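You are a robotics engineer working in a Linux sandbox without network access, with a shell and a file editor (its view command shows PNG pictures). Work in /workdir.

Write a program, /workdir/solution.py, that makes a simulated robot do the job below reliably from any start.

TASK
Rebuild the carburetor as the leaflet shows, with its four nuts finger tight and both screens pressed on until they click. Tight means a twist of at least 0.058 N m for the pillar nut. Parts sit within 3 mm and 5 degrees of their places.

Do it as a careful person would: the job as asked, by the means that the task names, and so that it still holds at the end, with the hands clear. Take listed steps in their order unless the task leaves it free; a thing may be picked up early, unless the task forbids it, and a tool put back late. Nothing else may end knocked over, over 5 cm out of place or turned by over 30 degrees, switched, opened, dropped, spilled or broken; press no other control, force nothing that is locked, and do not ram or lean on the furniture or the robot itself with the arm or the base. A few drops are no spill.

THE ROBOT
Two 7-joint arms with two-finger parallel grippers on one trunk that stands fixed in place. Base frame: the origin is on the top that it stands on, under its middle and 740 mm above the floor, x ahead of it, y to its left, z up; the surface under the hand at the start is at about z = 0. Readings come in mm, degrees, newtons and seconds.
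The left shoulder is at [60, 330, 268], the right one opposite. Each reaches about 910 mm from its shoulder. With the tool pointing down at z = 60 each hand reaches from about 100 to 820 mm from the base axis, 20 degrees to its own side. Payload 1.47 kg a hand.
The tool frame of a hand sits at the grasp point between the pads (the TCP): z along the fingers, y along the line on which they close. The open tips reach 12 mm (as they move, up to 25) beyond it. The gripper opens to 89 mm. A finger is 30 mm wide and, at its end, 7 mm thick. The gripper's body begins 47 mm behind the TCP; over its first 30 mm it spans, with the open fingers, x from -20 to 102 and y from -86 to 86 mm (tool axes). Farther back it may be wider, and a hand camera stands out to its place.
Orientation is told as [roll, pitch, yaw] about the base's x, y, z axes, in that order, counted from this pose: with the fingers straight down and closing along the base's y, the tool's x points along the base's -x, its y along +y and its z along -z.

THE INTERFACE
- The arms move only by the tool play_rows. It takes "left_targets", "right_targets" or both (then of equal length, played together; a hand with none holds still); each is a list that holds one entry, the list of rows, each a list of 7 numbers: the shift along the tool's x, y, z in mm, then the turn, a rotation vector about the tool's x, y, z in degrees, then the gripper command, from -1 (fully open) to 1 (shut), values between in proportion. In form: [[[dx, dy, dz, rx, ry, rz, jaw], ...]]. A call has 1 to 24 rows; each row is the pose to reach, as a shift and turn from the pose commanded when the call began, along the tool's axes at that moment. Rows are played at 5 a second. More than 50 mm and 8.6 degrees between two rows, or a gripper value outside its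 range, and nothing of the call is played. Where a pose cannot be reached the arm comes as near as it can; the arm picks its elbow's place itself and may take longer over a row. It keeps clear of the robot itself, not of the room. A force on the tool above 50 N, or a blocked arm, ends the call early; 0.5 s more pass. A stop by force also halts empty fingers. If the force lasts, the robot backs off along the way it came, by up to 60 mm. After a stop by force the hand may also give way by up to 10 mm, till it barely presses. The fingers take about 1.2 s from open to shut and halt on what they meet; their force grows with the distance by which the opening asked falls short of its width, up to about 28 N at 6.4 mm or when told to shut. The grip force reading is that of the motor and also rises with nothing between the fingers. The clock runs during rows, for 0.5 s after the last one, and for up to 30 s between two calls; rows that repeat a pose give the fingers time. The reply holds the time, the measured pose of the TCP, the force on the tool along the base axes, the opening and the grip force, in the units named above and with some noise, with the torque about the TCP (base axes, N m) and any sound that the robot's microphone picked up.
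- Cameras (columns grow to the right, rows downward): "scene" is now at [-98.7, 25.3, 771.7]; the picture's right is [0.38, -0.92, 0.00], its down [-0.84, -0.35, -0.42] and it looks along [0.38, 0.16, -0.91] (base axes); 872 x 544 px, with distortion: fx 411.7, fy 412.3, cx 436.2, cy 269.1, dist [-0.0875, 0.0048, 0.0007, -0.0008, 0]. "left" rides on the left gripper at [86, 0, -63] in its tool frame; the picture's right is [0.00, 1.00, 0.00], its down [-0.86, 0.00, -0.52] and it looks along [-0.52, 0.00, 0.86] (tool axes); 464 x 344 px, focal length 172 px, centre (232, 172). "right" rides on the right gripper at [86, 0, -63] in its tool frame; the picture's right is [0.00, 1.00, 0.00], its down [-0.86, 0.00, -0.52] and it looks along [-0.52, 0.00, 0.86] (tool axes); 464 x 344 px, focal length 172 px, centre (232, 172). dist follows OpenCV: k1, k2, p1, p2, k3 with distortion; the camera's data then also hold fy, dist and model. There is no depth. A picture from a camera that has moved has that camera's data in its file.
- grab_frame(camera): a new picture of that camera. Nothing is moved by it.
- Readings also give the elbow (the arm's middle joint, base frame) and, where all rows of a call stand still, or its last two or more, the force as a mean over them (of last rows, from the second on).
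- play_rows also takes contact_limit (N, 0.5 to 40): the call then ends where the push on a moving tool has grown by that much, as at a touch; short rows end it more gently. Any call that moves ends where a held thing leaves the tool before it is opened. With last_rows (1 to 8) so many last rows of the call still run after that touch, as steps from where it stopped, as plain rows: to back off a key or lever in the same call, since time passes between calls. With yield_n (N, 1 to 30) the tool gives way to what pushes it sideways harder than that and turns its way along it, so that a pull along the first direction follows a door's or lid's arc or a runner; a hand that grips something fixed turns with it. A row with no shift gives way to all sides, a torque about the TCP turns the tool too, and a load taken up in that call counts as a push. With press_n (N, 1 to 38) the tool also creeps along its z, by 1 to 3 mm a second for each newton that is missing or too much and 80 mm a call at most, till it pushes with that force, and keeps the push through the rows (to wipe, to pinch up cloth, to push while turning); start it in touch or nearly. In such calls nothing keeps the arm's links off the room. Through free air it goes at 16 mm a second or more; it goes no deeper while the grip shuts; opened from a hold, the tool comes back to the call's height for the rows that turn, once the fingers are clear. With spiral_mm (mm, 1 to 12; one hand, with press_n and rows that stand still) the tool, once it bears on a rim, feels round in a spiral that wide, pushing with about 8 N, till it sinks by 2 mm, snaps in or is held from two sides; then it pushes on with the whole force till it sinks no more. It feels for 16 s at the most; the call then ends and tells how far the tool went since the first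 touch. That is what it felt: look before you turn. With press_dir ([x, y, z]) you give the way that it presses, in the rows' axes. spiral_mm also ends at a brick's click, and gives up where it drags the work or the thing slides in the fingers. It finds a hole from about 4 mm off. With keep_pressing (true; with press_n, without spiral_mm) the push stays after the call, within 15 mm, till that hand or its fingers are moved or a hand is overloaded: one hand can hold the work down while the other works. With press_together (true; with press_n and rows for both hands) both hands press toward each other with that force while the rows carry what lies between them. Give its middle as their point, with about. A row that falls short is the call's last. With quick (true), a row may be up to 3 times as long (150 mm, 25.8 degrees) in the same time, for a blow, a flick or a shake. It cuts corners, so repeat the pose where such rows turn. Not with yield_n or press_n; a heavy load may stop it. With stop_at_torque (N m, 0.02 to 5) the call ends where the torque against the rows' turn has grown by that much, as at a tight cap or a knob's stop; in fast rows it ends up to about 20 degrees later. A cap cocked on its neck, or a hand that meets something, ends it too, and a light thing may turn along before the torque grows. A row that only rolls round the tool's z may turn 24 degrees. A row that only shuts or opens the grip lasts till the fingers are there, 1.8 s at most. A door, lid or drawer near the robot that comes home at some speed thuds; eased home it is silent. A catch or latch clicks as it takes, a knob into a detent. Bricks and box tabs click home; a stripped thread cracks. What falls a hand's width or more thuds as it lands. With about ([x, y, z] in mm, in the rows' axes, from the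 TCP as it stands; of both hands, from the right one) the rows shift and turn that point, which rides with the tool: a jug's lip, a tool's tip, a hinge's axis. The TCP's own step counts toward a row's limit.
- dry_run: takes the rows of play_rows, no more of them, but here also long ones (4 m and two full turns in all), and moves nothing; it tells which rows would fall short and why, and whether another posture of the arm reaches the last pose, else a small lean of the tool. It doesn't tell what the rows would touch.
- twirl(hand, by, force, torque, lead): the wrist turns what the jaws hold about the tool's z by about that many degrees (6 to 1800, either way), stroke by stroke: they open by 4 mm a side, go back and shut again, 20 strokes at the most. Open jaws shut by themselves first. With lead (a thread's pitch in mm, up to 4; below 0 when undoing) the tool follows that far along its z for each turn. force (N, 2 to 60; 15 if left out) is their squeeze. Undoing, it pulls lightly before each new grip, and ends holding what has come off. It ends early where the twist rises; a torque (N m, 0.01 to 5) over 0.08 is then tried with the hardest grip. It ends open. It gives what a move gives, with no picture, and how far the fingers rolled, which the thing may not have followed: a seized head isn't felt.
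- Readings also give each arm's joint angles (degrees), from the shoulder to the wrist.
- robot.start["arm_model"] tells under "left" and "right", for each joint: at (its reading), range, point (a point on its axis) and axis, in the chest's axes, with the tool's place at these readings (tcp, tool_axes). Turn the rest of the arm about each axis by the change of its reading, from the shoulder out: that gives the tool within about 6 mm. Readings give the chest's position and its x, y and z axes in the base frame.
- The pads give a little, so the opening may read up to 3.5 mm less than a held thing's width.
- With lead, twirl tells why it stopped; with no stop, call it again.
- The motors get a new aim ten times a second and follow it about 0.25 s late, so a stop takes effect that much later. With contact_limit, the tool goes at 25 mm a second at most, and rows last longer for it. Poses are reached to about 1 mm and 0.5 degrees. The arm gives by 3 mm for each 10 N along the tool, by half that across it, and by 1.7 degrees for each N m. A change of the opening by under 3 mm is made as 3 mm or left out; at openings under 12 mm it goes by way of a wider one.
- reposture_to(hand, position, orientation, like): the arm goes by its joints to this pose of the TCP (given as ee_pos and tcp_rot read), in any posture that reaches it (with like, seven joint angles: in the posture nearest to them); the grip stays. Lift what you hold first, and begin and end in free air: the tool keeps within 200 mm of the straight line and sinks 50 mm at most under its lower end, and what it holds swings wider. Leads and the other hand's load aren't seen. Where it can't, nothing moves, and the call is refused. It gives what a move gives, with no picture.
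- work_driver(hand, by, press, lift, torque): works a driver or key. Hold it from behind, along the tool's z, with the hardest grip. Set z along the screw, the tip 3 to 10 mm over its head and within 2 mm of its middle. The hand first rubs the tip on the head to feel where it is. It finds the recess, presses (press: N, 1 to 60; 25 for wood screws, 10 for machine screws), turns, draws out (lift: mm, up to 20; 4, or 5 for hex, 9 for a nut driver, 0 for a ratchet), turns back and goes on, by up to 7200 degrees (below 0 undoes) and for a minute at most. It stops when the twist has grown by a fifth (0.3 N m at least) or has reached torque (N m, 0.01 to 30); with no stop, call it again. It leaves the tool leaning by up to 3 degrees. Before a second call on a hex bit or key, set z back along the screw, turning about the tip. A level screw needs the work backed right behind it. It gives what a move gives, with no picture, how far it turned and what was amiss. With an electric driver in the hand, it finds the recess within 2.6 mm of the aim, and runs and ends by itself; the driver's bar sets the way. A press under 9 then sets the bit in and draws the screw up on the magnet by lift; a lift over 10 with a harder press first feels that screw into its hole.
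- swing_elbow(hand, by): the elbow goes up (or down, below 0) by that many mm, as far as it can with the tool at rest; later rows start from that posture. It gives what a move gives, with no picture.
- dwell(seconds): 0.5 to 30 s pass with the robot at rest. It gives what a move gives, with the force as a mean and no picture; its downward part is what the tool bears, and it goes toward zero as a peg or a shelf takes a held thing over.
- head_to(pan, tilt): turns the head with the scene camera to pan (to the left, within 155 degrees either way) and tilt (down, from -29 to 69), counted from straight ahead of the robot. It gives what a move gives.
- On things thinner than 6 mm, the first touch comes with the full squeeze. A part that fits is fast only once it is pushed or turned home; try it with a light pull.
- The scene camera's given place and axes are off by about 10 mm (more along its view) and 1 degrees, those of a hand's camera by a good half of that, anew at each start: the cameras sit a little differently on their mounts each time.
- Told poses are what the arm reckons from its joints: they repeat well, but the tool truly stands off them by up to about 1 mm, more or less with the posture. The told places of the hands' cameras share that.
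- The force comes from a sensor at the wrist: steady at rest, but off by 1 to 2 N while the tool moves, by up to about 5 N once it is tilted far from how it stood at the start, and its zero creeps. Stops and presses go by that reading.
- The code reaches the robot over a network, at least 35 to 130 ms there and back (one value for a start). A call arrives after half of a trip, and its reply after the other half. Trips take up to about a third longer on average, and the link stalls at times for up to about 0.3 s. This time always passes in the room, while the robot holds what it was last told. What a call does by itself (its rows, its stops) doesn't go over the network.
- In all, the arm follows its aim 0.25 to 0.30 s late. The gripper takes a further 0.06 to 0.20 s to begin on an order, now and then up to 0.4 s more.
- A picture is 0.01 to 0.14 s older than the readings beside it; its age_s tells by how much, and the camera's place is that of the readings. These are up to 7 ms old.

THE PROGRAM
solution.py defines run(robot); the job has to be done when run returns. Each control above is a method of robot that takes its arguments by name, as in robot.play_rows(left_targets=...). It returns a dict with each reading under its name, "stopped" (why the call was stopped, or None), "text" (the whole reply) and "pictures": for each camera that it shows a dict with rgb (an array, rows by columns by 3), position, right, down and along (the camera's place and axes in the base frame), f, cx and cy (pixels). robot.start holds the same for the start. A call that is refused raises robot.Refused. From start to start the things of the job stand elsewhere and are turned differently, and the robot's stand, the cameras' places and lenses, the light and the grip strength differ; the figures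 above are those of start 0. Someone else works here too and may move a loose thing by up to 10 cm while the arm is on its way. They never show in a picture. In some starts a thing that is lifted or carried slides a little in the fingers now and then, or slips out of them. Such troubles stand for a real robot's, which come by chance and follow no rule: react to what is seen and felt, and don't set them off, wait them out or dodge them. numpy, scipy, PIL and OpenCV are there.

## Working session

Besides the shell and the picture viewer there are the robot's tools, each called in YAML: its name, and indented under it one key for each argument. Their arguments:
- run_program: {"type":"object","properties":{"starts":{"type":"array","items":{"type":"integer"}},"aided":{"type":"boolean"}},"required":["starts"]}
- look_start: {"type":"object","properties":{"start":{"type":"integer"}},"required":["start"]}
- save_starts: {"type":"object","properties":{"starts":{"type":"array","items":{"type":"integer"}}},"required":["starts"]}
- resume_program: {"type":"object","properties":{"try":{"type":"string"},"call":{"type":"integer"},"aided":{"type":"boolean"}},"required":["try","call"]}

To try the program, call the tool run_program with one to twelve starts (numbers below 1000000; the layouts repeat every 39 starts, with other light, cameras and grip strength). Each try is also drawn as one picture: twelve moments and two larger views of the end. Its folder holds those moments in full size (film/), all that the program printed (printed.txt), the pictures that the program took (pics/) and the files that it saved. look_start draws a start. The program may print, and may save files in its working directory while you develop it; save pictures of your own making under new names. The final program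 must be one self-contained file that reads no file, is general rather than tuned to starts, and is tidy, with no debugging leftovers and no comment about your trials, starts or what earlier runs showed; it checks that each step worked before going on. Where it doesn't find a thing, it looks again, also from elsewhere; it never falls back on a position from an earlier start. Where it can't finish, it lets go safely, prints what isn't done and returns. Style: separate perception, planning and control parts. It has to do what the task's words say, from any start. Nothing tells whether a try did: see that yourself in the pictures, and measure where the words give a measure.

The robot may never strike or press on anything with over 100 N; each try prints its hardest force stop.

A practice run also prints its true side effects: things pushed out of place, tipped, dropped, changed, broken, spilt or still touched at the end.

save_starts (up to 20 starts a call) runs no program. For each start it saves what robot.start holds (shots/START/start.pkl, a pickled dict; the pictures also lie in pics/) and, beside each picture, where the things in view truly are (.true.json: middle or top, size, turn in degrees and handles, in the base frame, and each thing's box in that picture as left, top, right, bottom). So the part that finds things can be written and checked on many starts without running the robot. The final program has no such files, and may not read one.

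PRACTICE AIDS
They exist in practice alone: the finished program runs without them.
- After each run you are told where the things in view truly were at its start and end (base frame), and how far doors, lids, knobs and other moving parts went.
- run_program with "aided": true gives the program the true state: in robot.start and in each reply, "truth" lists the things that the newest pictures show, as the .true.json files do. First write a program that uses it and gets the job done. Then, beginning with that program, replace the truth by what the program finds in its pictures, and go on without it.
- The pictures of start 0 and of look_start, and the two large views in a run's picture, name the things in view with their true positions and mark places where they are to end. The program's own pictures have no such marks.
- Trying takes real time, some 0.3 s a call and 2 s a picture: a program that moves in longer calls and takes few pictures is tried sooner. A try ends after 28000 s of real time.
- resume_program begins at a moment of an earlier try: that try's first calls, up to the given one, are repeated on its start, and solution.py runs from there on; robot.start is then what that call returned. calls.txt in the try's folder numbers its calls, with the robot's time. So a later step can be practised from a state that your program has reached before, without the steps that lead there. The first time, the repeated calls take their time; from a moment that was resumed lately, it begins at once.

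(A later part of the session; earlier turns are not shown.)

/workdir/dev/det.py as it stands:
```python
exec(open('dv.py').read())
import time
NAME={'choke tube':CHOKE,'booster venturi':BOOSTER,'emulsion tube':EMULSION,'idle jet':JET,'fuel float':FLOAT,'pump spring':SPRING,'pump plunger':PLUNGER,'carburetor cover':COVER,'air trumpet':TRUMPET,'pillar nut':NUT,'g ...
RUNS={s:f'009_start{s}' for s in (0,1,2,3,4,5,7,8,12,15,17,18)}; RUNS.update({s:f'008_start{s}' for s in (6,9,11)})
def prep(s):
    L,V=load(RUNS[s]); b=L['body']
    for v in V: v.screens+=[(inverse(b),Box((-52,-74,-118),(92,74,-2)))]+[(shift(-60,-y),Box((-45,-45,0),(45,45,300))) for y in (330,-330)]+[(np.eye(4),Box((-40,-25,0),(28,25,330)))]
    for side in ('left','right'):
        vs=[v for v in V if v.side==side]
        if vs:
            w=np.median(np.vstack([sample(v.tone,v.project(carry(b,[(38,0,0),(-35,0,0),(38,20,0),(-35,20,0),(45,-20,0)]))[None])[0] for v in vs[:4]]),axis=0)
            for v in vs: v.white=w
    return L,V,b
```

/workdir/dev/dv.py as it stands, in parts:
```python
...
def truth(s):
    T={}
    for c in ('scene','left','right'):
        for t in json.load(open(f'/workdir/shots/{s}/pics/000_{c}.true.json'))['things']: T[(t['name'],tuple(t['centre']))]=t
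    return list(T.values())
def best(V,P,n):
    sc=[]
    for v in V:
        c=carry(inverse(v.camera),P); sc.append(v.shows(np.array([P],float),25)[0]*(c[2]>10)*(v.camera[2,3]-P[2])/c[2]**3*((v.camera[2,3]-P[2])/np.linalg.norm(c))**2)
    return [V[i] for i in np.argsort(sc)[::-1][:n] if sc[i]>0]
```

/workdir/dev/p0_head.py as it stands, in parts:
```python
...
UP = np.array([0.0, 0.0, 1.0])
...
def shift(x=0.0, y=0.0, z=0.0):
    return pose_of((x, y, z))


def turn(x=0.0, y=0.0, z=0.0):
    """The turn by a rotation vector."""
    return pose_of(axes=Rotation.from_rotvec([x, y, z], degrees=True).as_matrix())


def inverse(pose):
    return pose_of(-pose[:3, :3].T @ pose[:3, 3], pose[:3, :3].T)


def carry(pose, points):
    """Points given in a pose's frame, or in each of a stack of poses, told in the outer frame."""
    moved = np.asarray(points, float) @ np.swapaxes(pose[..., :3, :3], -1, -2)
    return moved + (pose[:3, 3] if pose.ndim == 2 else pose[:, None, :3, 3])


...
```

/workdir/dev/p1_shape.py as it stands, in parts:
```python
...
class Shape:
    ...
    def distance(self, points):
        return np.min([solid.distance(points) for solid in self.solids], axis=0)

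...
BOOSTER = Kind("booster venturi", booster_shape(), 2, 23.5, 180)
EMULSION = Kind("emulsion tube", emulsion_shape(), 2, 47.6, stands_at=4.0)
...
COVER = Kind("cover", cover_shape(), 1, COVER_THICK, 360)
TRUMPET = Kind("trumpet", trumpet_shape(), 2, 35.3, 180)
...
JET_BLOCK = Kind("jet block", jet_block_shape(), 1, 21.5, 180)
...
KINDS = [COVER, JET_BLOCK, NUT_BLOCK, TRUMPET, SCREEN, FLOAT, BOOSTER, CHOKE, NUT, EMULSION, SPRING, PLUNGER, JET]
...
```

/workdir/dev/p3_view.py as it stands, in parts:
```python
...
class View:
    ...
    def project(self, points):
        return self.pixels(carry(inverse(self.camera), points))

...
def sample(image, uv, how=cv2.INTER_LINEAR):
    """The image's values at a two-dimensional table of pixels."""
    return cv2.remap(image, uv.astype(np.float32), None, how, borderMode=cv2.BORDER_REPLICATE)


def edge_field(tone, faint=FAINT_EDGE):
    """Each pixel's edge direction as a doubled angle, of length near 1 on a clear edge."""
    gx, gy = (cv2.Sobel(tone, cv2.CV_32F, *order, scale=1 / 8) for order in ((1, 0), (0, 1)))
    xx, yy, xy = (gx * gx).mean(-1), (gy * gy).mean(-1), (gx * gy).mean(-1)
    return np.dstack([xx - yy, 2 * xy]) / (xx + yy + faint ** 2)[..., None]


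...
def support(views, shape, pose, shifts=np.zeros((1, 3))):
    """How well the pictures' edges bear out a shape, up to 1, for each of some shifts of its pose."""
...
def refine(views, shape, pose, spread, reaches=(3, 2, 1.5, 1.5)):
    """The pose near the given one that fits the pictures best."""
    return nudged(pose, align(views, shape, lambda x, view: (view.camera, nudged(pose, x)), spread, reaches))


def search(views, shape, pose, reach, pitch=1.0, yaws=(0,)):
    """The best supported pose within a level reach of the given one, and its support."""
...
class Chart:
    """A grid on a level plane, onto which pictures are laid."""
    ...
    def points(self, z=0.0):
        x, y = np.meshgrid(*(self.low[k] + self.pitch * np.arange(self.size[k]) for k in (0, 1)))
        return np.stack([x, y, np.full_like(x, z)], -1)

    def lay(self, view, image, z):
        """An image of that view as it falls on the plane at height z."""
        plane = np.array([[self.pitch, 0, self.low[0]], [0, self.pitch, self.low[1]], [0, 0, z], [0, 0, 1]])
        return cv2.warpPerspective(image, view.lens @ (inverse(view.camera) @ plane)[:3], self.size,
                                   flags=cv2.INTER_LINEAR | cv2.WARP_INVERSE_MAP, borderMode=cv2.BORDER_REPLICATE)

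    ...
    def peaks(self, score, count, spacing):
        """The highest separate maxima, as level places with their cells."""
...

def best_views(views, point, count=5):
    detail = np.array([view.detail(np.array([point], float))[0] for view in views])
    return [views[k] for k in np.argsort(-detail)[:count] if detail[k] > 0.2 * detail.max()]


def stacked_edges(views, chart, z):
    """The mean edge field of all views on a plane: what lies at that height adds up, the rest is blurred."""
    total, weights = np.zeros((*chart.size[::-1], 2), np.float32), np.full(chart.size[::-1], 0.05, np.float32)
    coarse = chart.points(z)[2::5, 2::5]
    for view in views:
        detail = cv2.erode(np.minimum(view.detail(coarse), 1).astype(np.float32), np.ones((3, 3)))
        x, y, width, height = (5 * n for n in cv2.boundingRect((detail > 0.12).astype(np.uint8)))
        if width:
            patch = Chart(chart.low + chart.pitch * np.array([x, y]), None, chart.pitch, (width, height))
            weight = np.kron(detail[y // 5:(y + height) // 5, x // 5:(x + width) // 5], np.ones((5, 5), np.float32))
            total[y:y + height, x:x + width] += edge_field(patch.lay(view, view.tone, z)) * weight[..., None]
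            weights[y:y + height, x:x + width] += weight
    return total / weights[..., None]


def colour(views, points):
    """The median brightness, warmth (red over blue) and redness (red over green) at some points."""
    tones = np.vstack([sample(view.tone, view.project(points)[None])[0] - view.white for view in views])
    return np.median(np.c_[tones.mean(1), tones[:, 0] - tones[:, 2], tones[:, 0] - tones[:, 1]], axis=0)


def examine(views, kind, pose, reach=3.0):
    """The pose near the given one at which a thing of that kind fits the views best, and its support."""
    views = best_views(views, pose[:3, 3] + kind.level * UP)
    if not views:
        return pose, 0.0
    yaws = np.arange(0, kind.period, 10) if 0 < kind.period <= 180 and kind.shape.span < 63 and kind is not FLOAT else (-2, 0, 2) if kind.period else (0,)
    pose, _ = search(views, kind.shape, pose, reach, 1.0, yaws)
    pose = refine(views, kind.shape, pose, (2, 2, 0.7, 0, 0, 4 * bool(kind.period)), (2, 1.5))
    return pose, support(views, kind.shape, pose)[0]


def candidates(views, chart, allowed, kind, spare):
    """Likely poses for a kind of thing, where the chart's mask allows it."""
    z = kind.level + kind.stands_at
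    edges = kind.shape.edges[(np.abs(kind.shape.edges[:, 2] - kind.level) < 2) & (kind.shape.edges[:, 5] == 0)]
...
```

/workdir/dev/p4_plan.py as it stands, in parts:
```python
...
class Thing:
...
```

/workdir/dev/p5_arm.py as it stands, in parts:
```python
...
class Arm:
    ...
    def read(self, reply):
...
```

View /tmp/m.png

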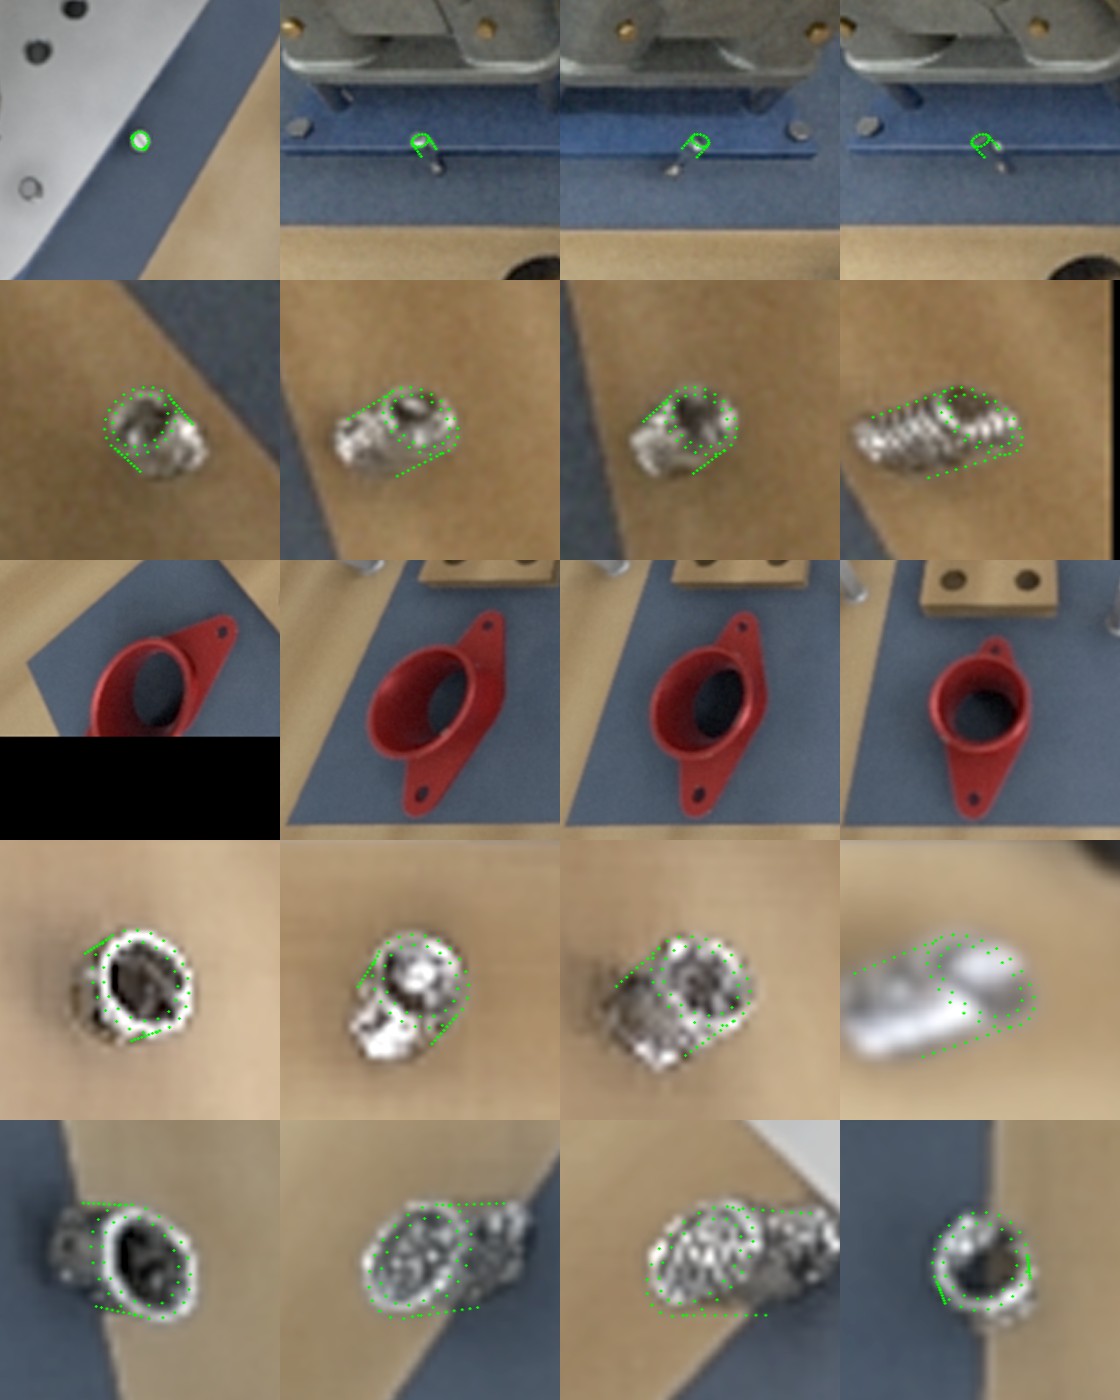

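```bash
cd /workdir/dev
python3 - <<'E'
s=open('p3_view.py').read()
a=s.index('def best_views')
s=s[:a]+'''def best_views(views, point, count=5):
    detail = np.array([view.detail(np.array([point], float))[0] for view in views])
    return [views[k] for k in np.argsort(-detail)[:count] if detail[k] > 0.2 * detail.max()]


class Overlay:
    """Many views laid over each other on a level plane: what lies at its height adds up, the rest is blurred."""

    def __init__(self, views, chart):
        self.chart, self.patches = chart, []
        self.weight, coarse = np.full(chart.size[::-1], 0.05, np.float32), chart.points(22)[2::5, 2::5]
        for view in views:
            detail = cv2.erode(np.minimum(view.detail(coarse), 1).astype(np.float32), np.ones((3, 3)))
            x, y, width, height = cv2.boundingRect((detail > 0.12).astype(np.uint8))
            if width:
                patch = Chart(chart.low + 5 * chart.pitch * np.array([x, y]), None, chart.pitch, (5 * width, 5 * height))
                weight = np.kron(detail[y:y + height, x:x + width], np.ones((5, 5), np.float32))
                cells = np.s_[5 * y:5 * (y + height), 5 * x:5 * (x + width)]
                self.patches.append((view, patch, cells, weight))
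                self.weight[cells] += weight

    def mean(self, z, measure=lambda grain: grain):
        total = np.zeros((*self.weight.shape, 2), np.float32)
        for view, patch, cells, weight in self.patches:
            total[cells] += measure(edge_field(patch.lay(view, view.tone, z))) * weight[..., None]
        return total / self.weight[..., None]

    def outlines(self, kind, allowed, count):
        """The poses at which the level edges of a kind of thing show best."""
        edges = kind.shape.edges[(np.abs(kind.shape.edges[:, 2] - kind.level) < 2) & (kind.shape.edges[:, 5] == 0)]
        reach, grain = np.linalg.norm(edges[:, :2], axis=1).max(), self.mean(kind.level)
        score, turned = np.full(allowed.shape, -1, np.float32), np.zeros(allowed.shape)
        for yaw in np.arange(0, kind.period, 220 / reach) if reach > 30 else (0,):
            response = np.where(allowed, self.chart.response(grain, edges, yaw), -1)
            score, turned = np.maximum(score, response), np.where(response > score, yaw, turned)
        return [shift(*at) @ turn(z=turned[cell]) for at, cell in self.chart.peaks(score, count, 20)]

    def clutter(self, allowed, count, z=22.0):
        """The places, with a measure, where edges run in all directions as they do round a small thing."""
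        def crossing(grain):
            size = 4.5 / self.chart.pitch
            strength = cv2.GaussianBlur(np.linalg.norm(grain, axis=-1), (0, 0), size)
            spare = strength - np.linalg.norm(cv2.GaussianBlur(grain, (0, 0), size), axis=-1)
            return np.sqrt(np.maximum(spare, 0))[..., None]

        score = self.mean(z, crossing)[..., 0] ** 2
        score *= allowed & (score >= cv2.dilate(score, np.ones((5, 5))))
        return [(at, score[cell]) for at, cell in self.chart.peaks(score, count, 14) if score[cell] > 0]


def colour(views, points):
    """The median brightness, warmth (red over blue) and redness (red over green) at some points."""
    tones = np.vstack([sample(view.tone, view.project(points)[None])[0] - view.white for view in views])
    return np.median(np.c_[tones.mean(1), tones[:, 0] - tones[:, 2], tones[:, 0] - tones[:, 1]], axis=0)


def examine(views, kind, pose, reach, yaws):
    """The pose near the given one at which a thing of that kind fits the views best, and its support."""
    if reach > 4:
        pose, _ = search(views, kind.shape, pose, reach, 1.5, yaws[::2])
    pose, _ = search(views, kind.shape, pose, 2, 1.0, yaws)
    pose = refine(views, kind.shape, pose, (2, 2, 0.7, 0, 0, 4 * bool(kind.period)), (2, 1.5))
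    return pose, support(views, kind.shape, pose)[0]


'''
open('p3_view.py','w').write(s)
E
cat >> det.py <<'E'
def region(b,pitch):
    ch=Chart(np.maximum(b[:2,3]+(-300,-420),(-30,-9999)),b[:2,3]+(370,450),pitch); Q=ch.points(0); P=carry(inverse(b),Q)
    ok=(P[...,1]>-405)&(P[...,1]<425)&~((np.abs(P[...,0]-20)<74)&(np.abs(P[...,1])<88))&~((P[...,0]>240)&(np.abs(P[...,1]+25)<190))&(P[...,0]<360)
    for y in (330,-330,0): ok&=np.linalg.norm(Q[...,:2]-(60*(y!=0),y),axis=-1)>(72 if y else 58)
    return ch,ok
E
cat > /tmp/a.py <<'E'
exec(open('det.py').read())
out={}
for s in RUNS:
    t=time.time(); L,V,b=prep(s); ch,ok=region(b,2.); O=Overlay(V,ch); found=[]; t1=time.time()
    for k in KINDS[:8]:
        C=[]
        for p in O.outlines(k,ok,k.count+2):
            vs=best_views(V,p[:3,3]+k.level*UP)
            if vs: C.append(examine(vs,k,p,2,np.arange(0,180,10) if k in (TRUMPET,BOOSTER) else (-1.5,0,1.5) if k.period else (0,)))
        for p,sc in sorted(C,key=lambda c:-c[1])[:k.count]:
            th=Thing(k.shape,p); found.append((k.name,p,sc))
            P=ch.points(3); ok&=(th.distance(P)>6)&(np.linalg.norm(P[...,:2]-p[:2,3],axis=-1)>20) | (k is JET_BLOCK)
    t2=time.time(); cl=O.clutter(ok,30); T=truth(s); rk=[]
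    for tt in T:
        k=NAME[tt['name']]
        if k in KINDS[8:]:
            d=[np.linalg.norm(a-tt['centre'][:2]) for a,_ in cl]; j=int(np.argmin(d)); rk.append(f"{k.name.split()[-1][:3] if k is not EMULSION else 'emu'}#{j}/{cl[j][1]:.2f}/{d[j]:.0f}")
        else:
            d=min(np.linalg.norm(carry(p,(20*(k is COVER),0,0))[:2]-tt['centre'][:2]) for n,p,_ in found if n==k.name)
            if d>4: rk.append(f'MISS {k.name}')
    out[s]=(found,cl); print(s,round(t1-t),round(t2-t1),round(min(f[2] for f in found),2),' '.join(rk),f'#16={cl[16][1]:.2f}',flush=True)
pickle.dump(out,open('/tmp/cand.pkl','wb'))
E
time python3 - < /tmp/a.py
```

```text
0 1 6 0.72 emu#3/0.66/3 emu#2/0.66/4 jet#4/0.66/0 jet#5/0.64/2 spr#6/0.63/2 plu#12/0.49/4 nut#9/0.52/9 nut#28/0.35/9 #16=0.43
1 1 5 0.74 emu#4/0.68/1 emu#2/0.69/2 jet#7/0.52/1 jet#3/0.68/0 spr#5/0.66/2 plu#6/0.54/6 nut#25/0.39/10 nut#11/0.51/12 #16=0.44
2 1 6 0.73 emu#2/0.74/2 emu#3/0.69/0 jet#4/0.64/0 jet#12/0.51/1 spr#5/0.61/4 plu#10/0.53/10 nut#26/0.34/11 nut#7/0.56/3 #16=0.44
3 0 5 0.49 emu#2/0.73/2 emu#4/0.69/1 jet#3/0.70/1 jet#16/0.44/1 spr#5/0.63/2 plu#14/0.48/7 nut#17/0.41/12 nut#6/0.56/5 #16=0.44
4 0 5 0.69 emu#6/0.63/2 emu#5/0.63/1 jet#4/0.64/2 jet#2/0.67/1 spr#3/0.65/3 plu#7/0.60/8 nut#20/0.37/50 nut#20/0.37/76 #16=0.43
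5 1 5 0.74 emu#3/0.70/2 emu#5/0.68/1 jet#2/0.72/1 jet#6/0.68/1 spr#4/0.69/2 plu#10/0.51/5 nut#12/0.46/18 nut#29/0.33/67 #16=0.43
7 0 5 0.74 emu#3/0.71/2 emu#2/0.71/3 jet#4/0.67/1 jet#5/0.65/3 spr#10/0.55/0 plu#16/0.50/10 nut#27/0.39/91 nut#19/0.49/102 #16=0.50
8 1 5 0.67 emu#2/0.70/2 emu#4/0.68/3 jet#6/0.58/2 jet#3/0.69/1 spr#5/0.67/4 plu#8/0.54/6 nut#22/0.38/9 nut#12/0.47/12 nut#19/0.39/14 #16=0.46
12 0 5 0.58 emu#4/0.70/2 emu#3/0.70/2 jet#5/0.66/0 spr#6/0.61/1 plu#13/0.48/6 nut#25/0.37/15 nut#27/0.36/168 nut#20/0.40/12 #16=0.42
15 0 5 0.71 emu#3/0.72/2 emu#4/0.71/2 jet#5/0.68/1 jet#6/0.64/2 spr#2/0.73/1 plu#12/0.48/4 nut#26/0.37/16 nut#14/0.45/9 #16=0.41
17 0 5 0.75 emu#2/0.74/2 emu#6/0.68/2 jet#3/0.69/2 jet#5/0.68/3 spr#4/0.69/5 plu#11/0.53/5 nut#18/0.42/16 nut#7/0.67/12 #16=0.47
18 0 6 0.77 emu#3/0.69/2 emu#5/0.65/1 jet#9/0.56/2 jet#4/0.68/2 spr#2/0.70/2 plu#24/0.44/7 nut#15/0.51/12 nut#27/0.40/14 #16=0.50
6 1 6 0.79 emu#4/0.69/1 emu#2/0.74/1 jet#8/0.59/2 jet#3/0.70/3 spr#5/0.65/1 plu#6/0.62/4 nut#19/0.37/5 nut#17/0.40/11 #16=0.41
9 1 5 0.76 emu#2/0.72/2 emu#5/0.67/3 jet#4/0.69/1 jet#3/0.71/0 spr#6/0.64/1 plu#7/0.57/7 nut#16/0.45/121 nut#20/0.42/192 #16=0.45
11 0 5 0.7 emu#2/0.73/2 emu#3/0.73/1 jet#5/0.64/1 jet#6/0.61/2 spr#4/0.68/1 plu#14/0.48/7 nut#18/0.41/10 nut#27/0.36/14 #16=0.46
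real	1m30.224s
user	1m29.982s
sys	0m0.220s
```

```bash
cd /workdir; ls dev; wc -l dev/*.py; cat dev/build.sh
```

```text
base0.py
build.sh
det.py
dv.py
fake.py
geo.py
hooks.py
ik.py
kin0.py
p0_head.py
p1_shape.py
p2_hand.py
p3_view.py
p4_plan.py
p5_arm.py
p6_job.py
   26 dev/base0.py
   18 dev/det.py
   39 dev/dv.py
   22 dev/fake.py
   25 dev/geo.py
   70 dev/hooks.py
   28 dev/ik.py
   26 dev/kin0.py
  126 dev/p0_head.py
  198 dev/p1_shape.py
   34 dev/p2_hand.py
  282 dev/p3_view.py
  275 dev/p4_plan.py
   92 dev/p5_arm.py
   72 dev/p6_job.py
 1333 total
#!/bin/bash
# build.sh dev [extra.py] | final
cd /workdir/dev
if [ "$1" = final ]; then cat p[0-9]_*.py | python3 strip_notes.py > ../solution.py; else cat p[0-9]_*.py $2 hooks.py > ../solution.py; fi
python3 -m py_compile ../solution.py && wc -l ../solution.py; rm -rf ../__pycache__
```

```bash
cd /workdir/dev; cat p0_head.py p1_shape.py p2_hand.py
```

```text
"""Rebuilds the carburetor: finds the body and its parts, then fits them in the leaflet's order.

Lengths are in mm and angles in degrees. A pose is a 4 x 4 matrix in the robot's base frame.
"""
from dataclasses import dataclass
from functools import lru_cache

import cv2
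import numpy as np
from scipy.spatial.transform import Rotation

# ======================================================================================
# Geometry
# ======================================================================================

UP = np.array([0.0, 0.0, 1.0])


def unit(v):
    return v / np.maximum(np.linalg.norm(v, axis=-1, keepdims=True), 1e-12)


def wrap(angle, period=360):
    return (angle + period / 2) % period - period / 2


def pose_of(position=(0, 0, 0), axes=np.eye(3)):
    pose = np.eye(4)
    pose[:3, :3], pose[:3, 3] = axes, position
    return pose


def shift(x=0.0, y=0.0, z=0.0):
    return pose_of((x, y, z))


def turn(x=0.0, y=0.0, z=0.0):
    """The turn by a rotation vector."""
    return pose_of(axes=Rotation.from_rotvec([x, y, z], degrees=True).as_matrix())


def inverse(pose):
    return pose_of(-pose[:3, :3].T @ pose[:3, 3], pose[:3, :3].T)


def carry(pose, points):
    """Points given in a pose's frame, or in each of a stack of poses, told in the outer frame."""
    moved = np.asarray(points, float) @ np.swapaxes(pose[..., :3, :3], -1, -2)
    return moved + (pose[:3, 3] if pose.ndim == 2 else pose[:, None, :3, 3])


def nudged(pose, step):
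    """The pose shifted by step[:3] and turned about its own origin by step[3:], in the outer axes."""
    return pose_of(pose[:3, 3] + step[:3], turn(*step[3:6])[:3, :3] @ pose[:3, :3])


def raised(pose, by):
    return shift(z=by) @ pose


def between(a, b, share):
    """The pose that lies that share of the way from a to b."""
    return nudged(a, share * np.r_[b[:3, 3] - a[:3, 3], rotation_vector(b @ inverse(a))])


def rotation_vector(pose):
    return Rotation.from_matrix(pose[:3, :3]).as_rotvec(degrees=True)


def heading(pose):
    return np.degrees(np.arctan2(pose[1, 0], pose[0, 0]))


def lean(pose):
    """The angle between a pose's z and the vertical, either way up."""
    return np.degrees(np.arccos(min(1.0, abs(pose[2, 2]))))


def apart(a, b):
    """The level distance between two poses."""
    return float(np.linalg.norm(a[:2, 3] - b[:2, 3]))


class Box:
    """A solid between two corners."""

    def __init__(self, low, high):
        self.middle, self.half = np.add(low, high) / 2, np.abs(np.subtract(high, low)) / 2
        self.span = np.linalg.norm(np.abs(self.middle) + self.half)

    def skin(self, pitch):
        """Points spread over the box's faces."""
        ticks = [np.linspace(-1, 1, int(np.ceil(2 * half / pitch)) + 1) for half in self.half]
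        grid = np.stack(np.meshgrid(*ticks), -1).reshape(-1, 3)
        return self.middle + self.half * grid[np.abs(grid).max(1) == 1]

    def distance(self, points):
        d = np.abs(points - self.middle) - self.half
        return np.linalg.norm(np.maximum(d, 0), axis=-1) + np.minimum(d.max(-1), 0)

    def blocks(self, eye, points):
        """Which points the box hides from the eye."""
        way = points - eye
        way = np.where(np.abs(way) < 1e-9, 1e-9, way)
        a, b = (self.middle - self.half - eye) / way, (self.middle + self.half - eye) / way
        enter, leave = np.minimum(a, b).max(-1), np.maximum(a, b).min(-1)
        return (enter < leave) & (enter < 1) & (leave > 0)


class Drum:
    """An upright cylinder, cone or tube."""

    def __init__(self, radius, foot, top, bore=0.0, top_radius=None, at=(0, 0)):
        self.radius, self.foot, self.top, self.bore, self.at = radius, foot, top, bore, np.array(at, float)
        self.top_radius = radius if top_radius is None else top_radius
        self.span = np.hypot(np.hypot(*at) + max(radius, self.top_radius), max(abs(foot), abs(top)))

    def distance(self, points):
        r, z = np.linalg.norm(points[..., :2] - self.at, axis=-1), points[..., 2]
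        side = r - np.interp(z, (self.foot, self.top), (self.radius, self.top_radius))
        if self.bore:
            side = np.maximum(side, self.bore - r)
        end = np.maximum(self.foot - z, z - self.top)
        return np.hypot(np.maximum(side, 0), np.maximum(end, 0)) + np.minimum(np.maximum(side, end), 0)


# ======================================================================================
# What the things look like
# ======================================================================================

DARK_INSIDE, DARK_OUTSIDE, EITHER = 1, -1, 0


def ring(radius, z, at=(0, 0), shade=EITHER, skip=0.0):
    """Edge samples round a level circle: rows of point, tangent and the side that is darker."""
    a = np.linspace(0, 2 * np.pi, int(np.clip(radius * 3, 16, 48)), endpoint=False) + 0.05
    a = a[np.abs(np.sin(a)) >= skip]
    o = np.zeros_like(a)
    return np.c_[at[0] + radius * np.cos(a), at[1] + radius * np.sin(a), o + z, -np.sin(a), np.cos(a), o, o + shade]


def line(start, end, shade=EITHER, pitch=3.0):
    start, way = np.array(start, float), np.subtract(end, start)
    count = max(2, round(np.linalg.norm(way) / pitch))
    points = start + way * ((np.arange(count) + 0.5) / count)[:, None]
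    return np.c_[points, np.tile([*unit(way), shade], (count, 1))]


def frame(x0, x1, y0, y1, z, corner=0.0, shade=EITHER, pitch=3.0):
    """Edge samples along a level rectangle, without its rounded corners."""
    c = corner
    sides = [((x0 + c, y0), (x1 - c, y0)), ((x1, y0 + c), (x1, y1 - c)),
             ((x1 - c, y1), (x0 + c, y1)), ((x0, y1 - c), (x0, y0 + c))]
    return np.vstack([line((*a, z), (*b, z), shade, pitch) for a, b in sides])


class Shape:
    """The solids that make up a thing, and the edges that a camera can see on it."""

    def __init__(self, solids, edges=(np.zeros((0, 7)),), walls=()):
        self.solids, self.edges, self.walls = solids, np.vstack(edges), walls
        self.span = max(solid.span for solid in solids)

    def distance(self, points):
        return np.min([solid.distance(points) for solid in self.solids], axis=0)

    def seen_from(self, eye):
        """The fixed edges and the flanks of round walls that the thing itself doesn't hide."""
        edges = [self.edges]
        for radius, foot, top, shade in self.walls:
            spread = np.arccos(min(1.0, radius / max(np.hypot(*eye[:2]), 1e-6)))
            for side in (1, -1):
                a = np.arctan2(eye[1], eye[0]) + side * spread
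                ends = [(radius * np.cos(a), radius * np.sin(a), z) for z in (foot, top)]
                edges.append(line(*ends[::side], shade, 2.0))
        edges = np.vstack(edges)
        steps = np.geomspace(0.8, 70, 20)[:, None, None]
        rays = edges[:, :3] + steps * unit(eye - edges[:, :3])
        return edges[self.distance(rays).min(0) > -0.25]


# The body's frame lies on its top face between the barrels, with x toward the float chamber.
DECK = 118.0
BARRELS = [(0, 45), (0, -45)]
MAIN_WELLS = [(17, 10.5), (17, -10.5)]
IDLE_WELLS = [(-14, 10.5), (-14, -10.5)]
PUMP_WELL = (72, -45)
CHAMBER = (70.2, 23)
STUDS = [(42, 45), (42, -45), (-42, 45), (-42, -45)]
STUD_TOP = 18.0
COVER_THICK = 6.0
FLANGE_THICK = 5.0


def body_shape():
    edges = [frame(-52, 92, -74, 74, 0, 13, pitch=5), frame(54.4, 86, -11.8, 57.8, 0, 2, DARK_INSIDE),
             ring(8.4, -1, PUMP_WELL, DARK_INSIDE)]
    edges += [ring(19.2, -1, at, DARK_INSIDE, skip=0.35) for at in BARRELS]
    edges += [ring(5.6, -1, at, DARK_INSIDE) for at in MAIN_WELLS]
    edges += [ring(4.7, -1, at, DARK_INSIDE) for at in IDLE_WELLS]
    return Shape([Drum(3.5, 0, STUD_TOP, at=at) for at in STUDS], edges)


def choke_shape():
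    return Shape([Drum(18.3, 0, 26, 16.5)],
                 [ring(18.3, 25.5, shade=DARK_INSIDE), ring(18.3, 0.6, shade=DARK_INSIDE)],
                 [(18.3, 1, 25, DARK_INSIDE)])


def booster_shape():
    edges = [ring(15.6, 24, shade=DARK_INSIDE, skip=0.2), ring(18.3, 23, skip=0.3), ring(18.3, 0.7),
             ring(7.3, 23, shade=DARK_OUTSIDE, skip=0.35), ring(5.6, 23, shade=DARK_INSIDE)]
    for s in (1, -1):
        edges.append(line((s * 22.8, -3.5, 24), (s * 22.8, 3.5, 24), pitch=1.4))
        for t in (1, -1):
            edges.append(line((s * 19, t * 4, 24), (s * 22.5, t * 4, 24), pitch=1.2))
            edges.append(line((s * 8.5, t * 1.6, 22), (s * 14.5, t * 1.6, 22), pitch=2.0))
    return Shape([Drum(18.3, 0, 23.5, 15.8), Drum(7.2, 4, 22.5, 5.7)], edges, [(18.3, 1, 22, EITHER)])


def emulsion_shape():
    return Shape([Drum(5, 34, 48), Drum(3.5, 6, 35), Drum(5, 0, 6)], [ring(5, 47.6)],
                 [(5, 35, 47, EITHER), (3.5, 21, 31, EITHER)])


def jet_shape():
    return Shape([Drum(4, 15, 28), Drum(2.7, 6, 16), Drum(4, 0, 6)], [ring(4.05, 27.5)], [(4.05, 17, 27, EITHER)])


def float_shape():
    return Shape([Box((-32, -13, 1), (32, 13, 28))],
                 [frame(-19.8, 19.8, -4.1, 4.1, 30, 0.7, DARK_OUTSIDE, 2),
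                  frame(-32, 32, -13, 13, 28, 4, DARK_INSIDE, 4), frame(-32, 32, -13, 13, 1.2, 4, DARK_INSIDE, 4)])


def spring_shape():
    return Shape([Drum(7, 0, 19, 6.2)], [ring(7.5, 19.2, shade=DARK_OUTSIDE), ring(5.8, 19.2, shade=DARK_INSIDE)],
                 [(7.4, 1, 19, EITHER)])


def plunger_shape():
    return Shape([Drum(5.3, 26, 36), Drum(3.8, 0, 30), Drum(7.9, 0, 12)],
                 [ring(5.3, 35.3), ring(7.9, 12), ring(7.9, 0.8)],
                 [(5.3, 27, 35, EITHER), (3.9, 14, 24, EITHER), (7.9, 1, 11, EITHER)])


def cover_shape():
    t = COVER_THICK
    edges = [frame(-52, 92, -74, 74, t, 13, pitch=6), ring(6.5, t, PUMP_WELL, DARK_INSIDE),
             ring(4.9, 24, (10, 0), DARK_INSIDE)]
    edges += [ring(18.2, t, at) for at in BARRELS] + [ring(3.5, t, at, DARK_INSIDE) for at in STUDS]
    return Shape([Box((-52, -74, 0), (92, 74, t)), Box((-6, -11, 0), (46, 11, 24)),
                  Box((56, -10, 0), (84, 56, 14)), Drum(7, 0, 33, at=CHAMBER)], edges)


def trumpet_shape():
    t, edges = FLANGE_THICK, [ring(24.6, 35.3)]
    for s in (1, -1):
        ear = ring(8.5, t, (s * 42, 0))
        edges += [ring(3.2, t, (s * 42, 0)), ear[s * ear[:, 0] > 44]]
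        edges += [line((s * 10, k * 22.6, t), (s * 44.5, k * 8.1, t)) for k in (1, -1)]
    return Shape([Drum(20, 0, 22), Drum(20, 22, 35.5, top_radius=24.5), Box((-50, -8, 0), (50, 8, t)),
                  Box((-28, -17, 0), (28, 17, t))], edges)


def nut_shape():
    corners = [(6.9 * np.cos(a), 6.9 * np.sin(a)) for a in np.radians(np.arange(0, 361, 60))]
    edges = [ring(7.5, 1.5)] + [line((*a, 46), (*b, 46), pitch=1.6) for a, b in zip(corners, corners[1:])]
    edges += [line((*a, 5), (*a, 44), pitch=4) for a in corners[:6]]
    return Shape([Drum(6.2, 0, 46), Drum(5, 46, 49, top_radius=2), Drum(7.4, 0, 1.5)], edges)


def screen_shape():
    return Shape([Drum(28, 0, 12), Drum(23, 12, 15), Drum(22, 15, 21, top_radius=8)],
                 [ring(28, 12, shade=DARK_INSIDE), ring(28, 0.4, shade=DARK_INSIDE), ring(23.1, 15.5, shade=DARK_OUTSIDE)])


def jet_block_shape():
    holes = [ring(5.4, 21.5, (x, 0), DARK_INSIDE) for x in (-69, -23, 23, 69)]
    return Shape([Box((-88, -18.5, 0), (88, 18.5, 21.5))], [frame(-88, 88, -18.5, 18.5, 21.5, 2, pitch=5), *holes])


def nut_block_shape():
    holes = [ring(8.9, 15.5, (x, y), DARK_INSIDE) for x in (-24, 24) for y in (-24, 24)]
    return Shape([Box((-43, -43, 0), (43, 43, 15.5))], [frame(-43, 43, -43, 43, 15.5, 2, pitch=5), *holes])


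@dataclass(frozen=True, eq=False)
class Kind:
    """A sort of thing on the bench."""
    name: str
    shape: Shape
    count: int
    level: float         # the height at which its clearest edges lie
    period: int = 0      # the turn after which it looks the same; 0 if it is round
    stands_at: float = 0.0


CHOKE = Kind("choke tube", choke_shape(), 2, 25.5)
BOOSTER = Kind("booster venturi", booster_shape(), 2, 23.5, 180)
EMULSION = Kind("emulsion tube", emulsion_shape(), 2, 47.6, stands_at=4.0)
JET = Kind("idle jet", jet_shape(), 2, 27.5)
FLOAT = Kind("float", float_shape(), 1, 29.0, 180)
SPRING = Kind("pump spring", spring_shape(), 1, 19.2)
PLUNGER = Kind("pump plunger", plunger_shape(), 1, 35.3)
COVER = Kind("cover", cover_shape(), 1, COVER_THICK, 360)
TRUMPET = Kind("trumpet", trumpet_shape(), 2, 35.3, 180)
NUT = Kind("pillar nut", nut_shape(), 4, 46.0, 60)
SCREEN = Kind("screen", screen_shape(), 2, 12.0)
JET_BLOCK = Kind("jet block", jet_block_shape(), 1, 21.5, 180)
NUT_BLOCK = Kind("nut block", nut_block_shape(), 1, 15.5, 90)
KINDS = [COVER, JET_BLOCK, NUT_BLOCK, TRUMPET, SCREEN, FLOAT, BOOSTER, CHOKE, NUT, EMULSION, SPRING, PLUNGER, JET]

BODY = body_shape()
BODY_BLOCK = Shape([Box((-52, -74, -DECK), (92, 74, 0)), Box((-72, -88, -DECK), (112, 88, 20 - DECK)),
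                    Box((-30, -95, -DECK), (45, -70, -55))] + BODY.solids)

# The leaflet's frame lies at the middle of its lower edge and leans back with it.
LEAFLET_LEAN = turn(y=30)
LEAFLET = Shape([Box((0.5, -210, 0), (8, 210, 311))],
                [line((0, -210, 0), (0, 210, 0), pitch=8), line((0, 210, 0), (0, 210, 130), pitch=5),
                 line((0, -210, 130), (0, -210, 0), pitch=5)])


# The hand: its camera's nominal place, and how far the fingertips reach beyond the TCP.
CAMERA_MOUNT = pose_of((86, 0, -63), np.array([[0, 1, 0], [-0.8567, 0, -0.5158], [-0.5158, 0, 0.8567]]).T)
HAND_DOWN = turn(y=180)
FULL_GAP = 88.8


def tip_reach(gap):
    return float(np.interp(gap, (0, 22, 44, 56, 67, 78, FULL_GAP), (24.6, 25.2, 24.1, 22.4, 19.7, 16.3, 12.0)))


def finger_boxes(gap):
    """The fingers and their links in the tool frame."""
    tip, inner = tip_reach(gap), gap / 2
    return [box for side in (1, -1) for box in (
        Box((-15.5, side * (inner - 0.3), tip - 11), (15.5, side * (inner + 8), tip + 0.5)),
        Box((-15.5, side * (inner - 0.3), tip - 44), (15.5, side * (inner + 14), tip - 9)),
        Box((-17, side * (inner + 2), -75), (17, side * (inner + 24), tip - 40)))]


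@lru_cache(maxsize=None)
def hand_skin(gap):
    """Points all over the hand and its camera in the tool frame, closest at the fingertips."""
    housing = [Box((-26, -52, -95), (26, 52, -47)), Box((-38, -52, -150), (38, 52, -95)),
               Box((-52, -14, -112), (-26, 14, -83)), Box((64, -17, -92), (103, 17, -49)),
               Box((30, -10, -125), (80, 10, -90))]
    pitches = [4, 7, 12] * 2 + [13] * len(housing)
    return np.vstack([box.skin(pitch) for box, pitch in zip(finger_boxes(gap) + housing, pitches)])


def hand_at(x, y, z, yaw):
    """The tool pointing down, with its camera on the side of that heading."""
    return shift(x, y, z) @ turn(z=yaw + 180) @ HAND_DOWN
```

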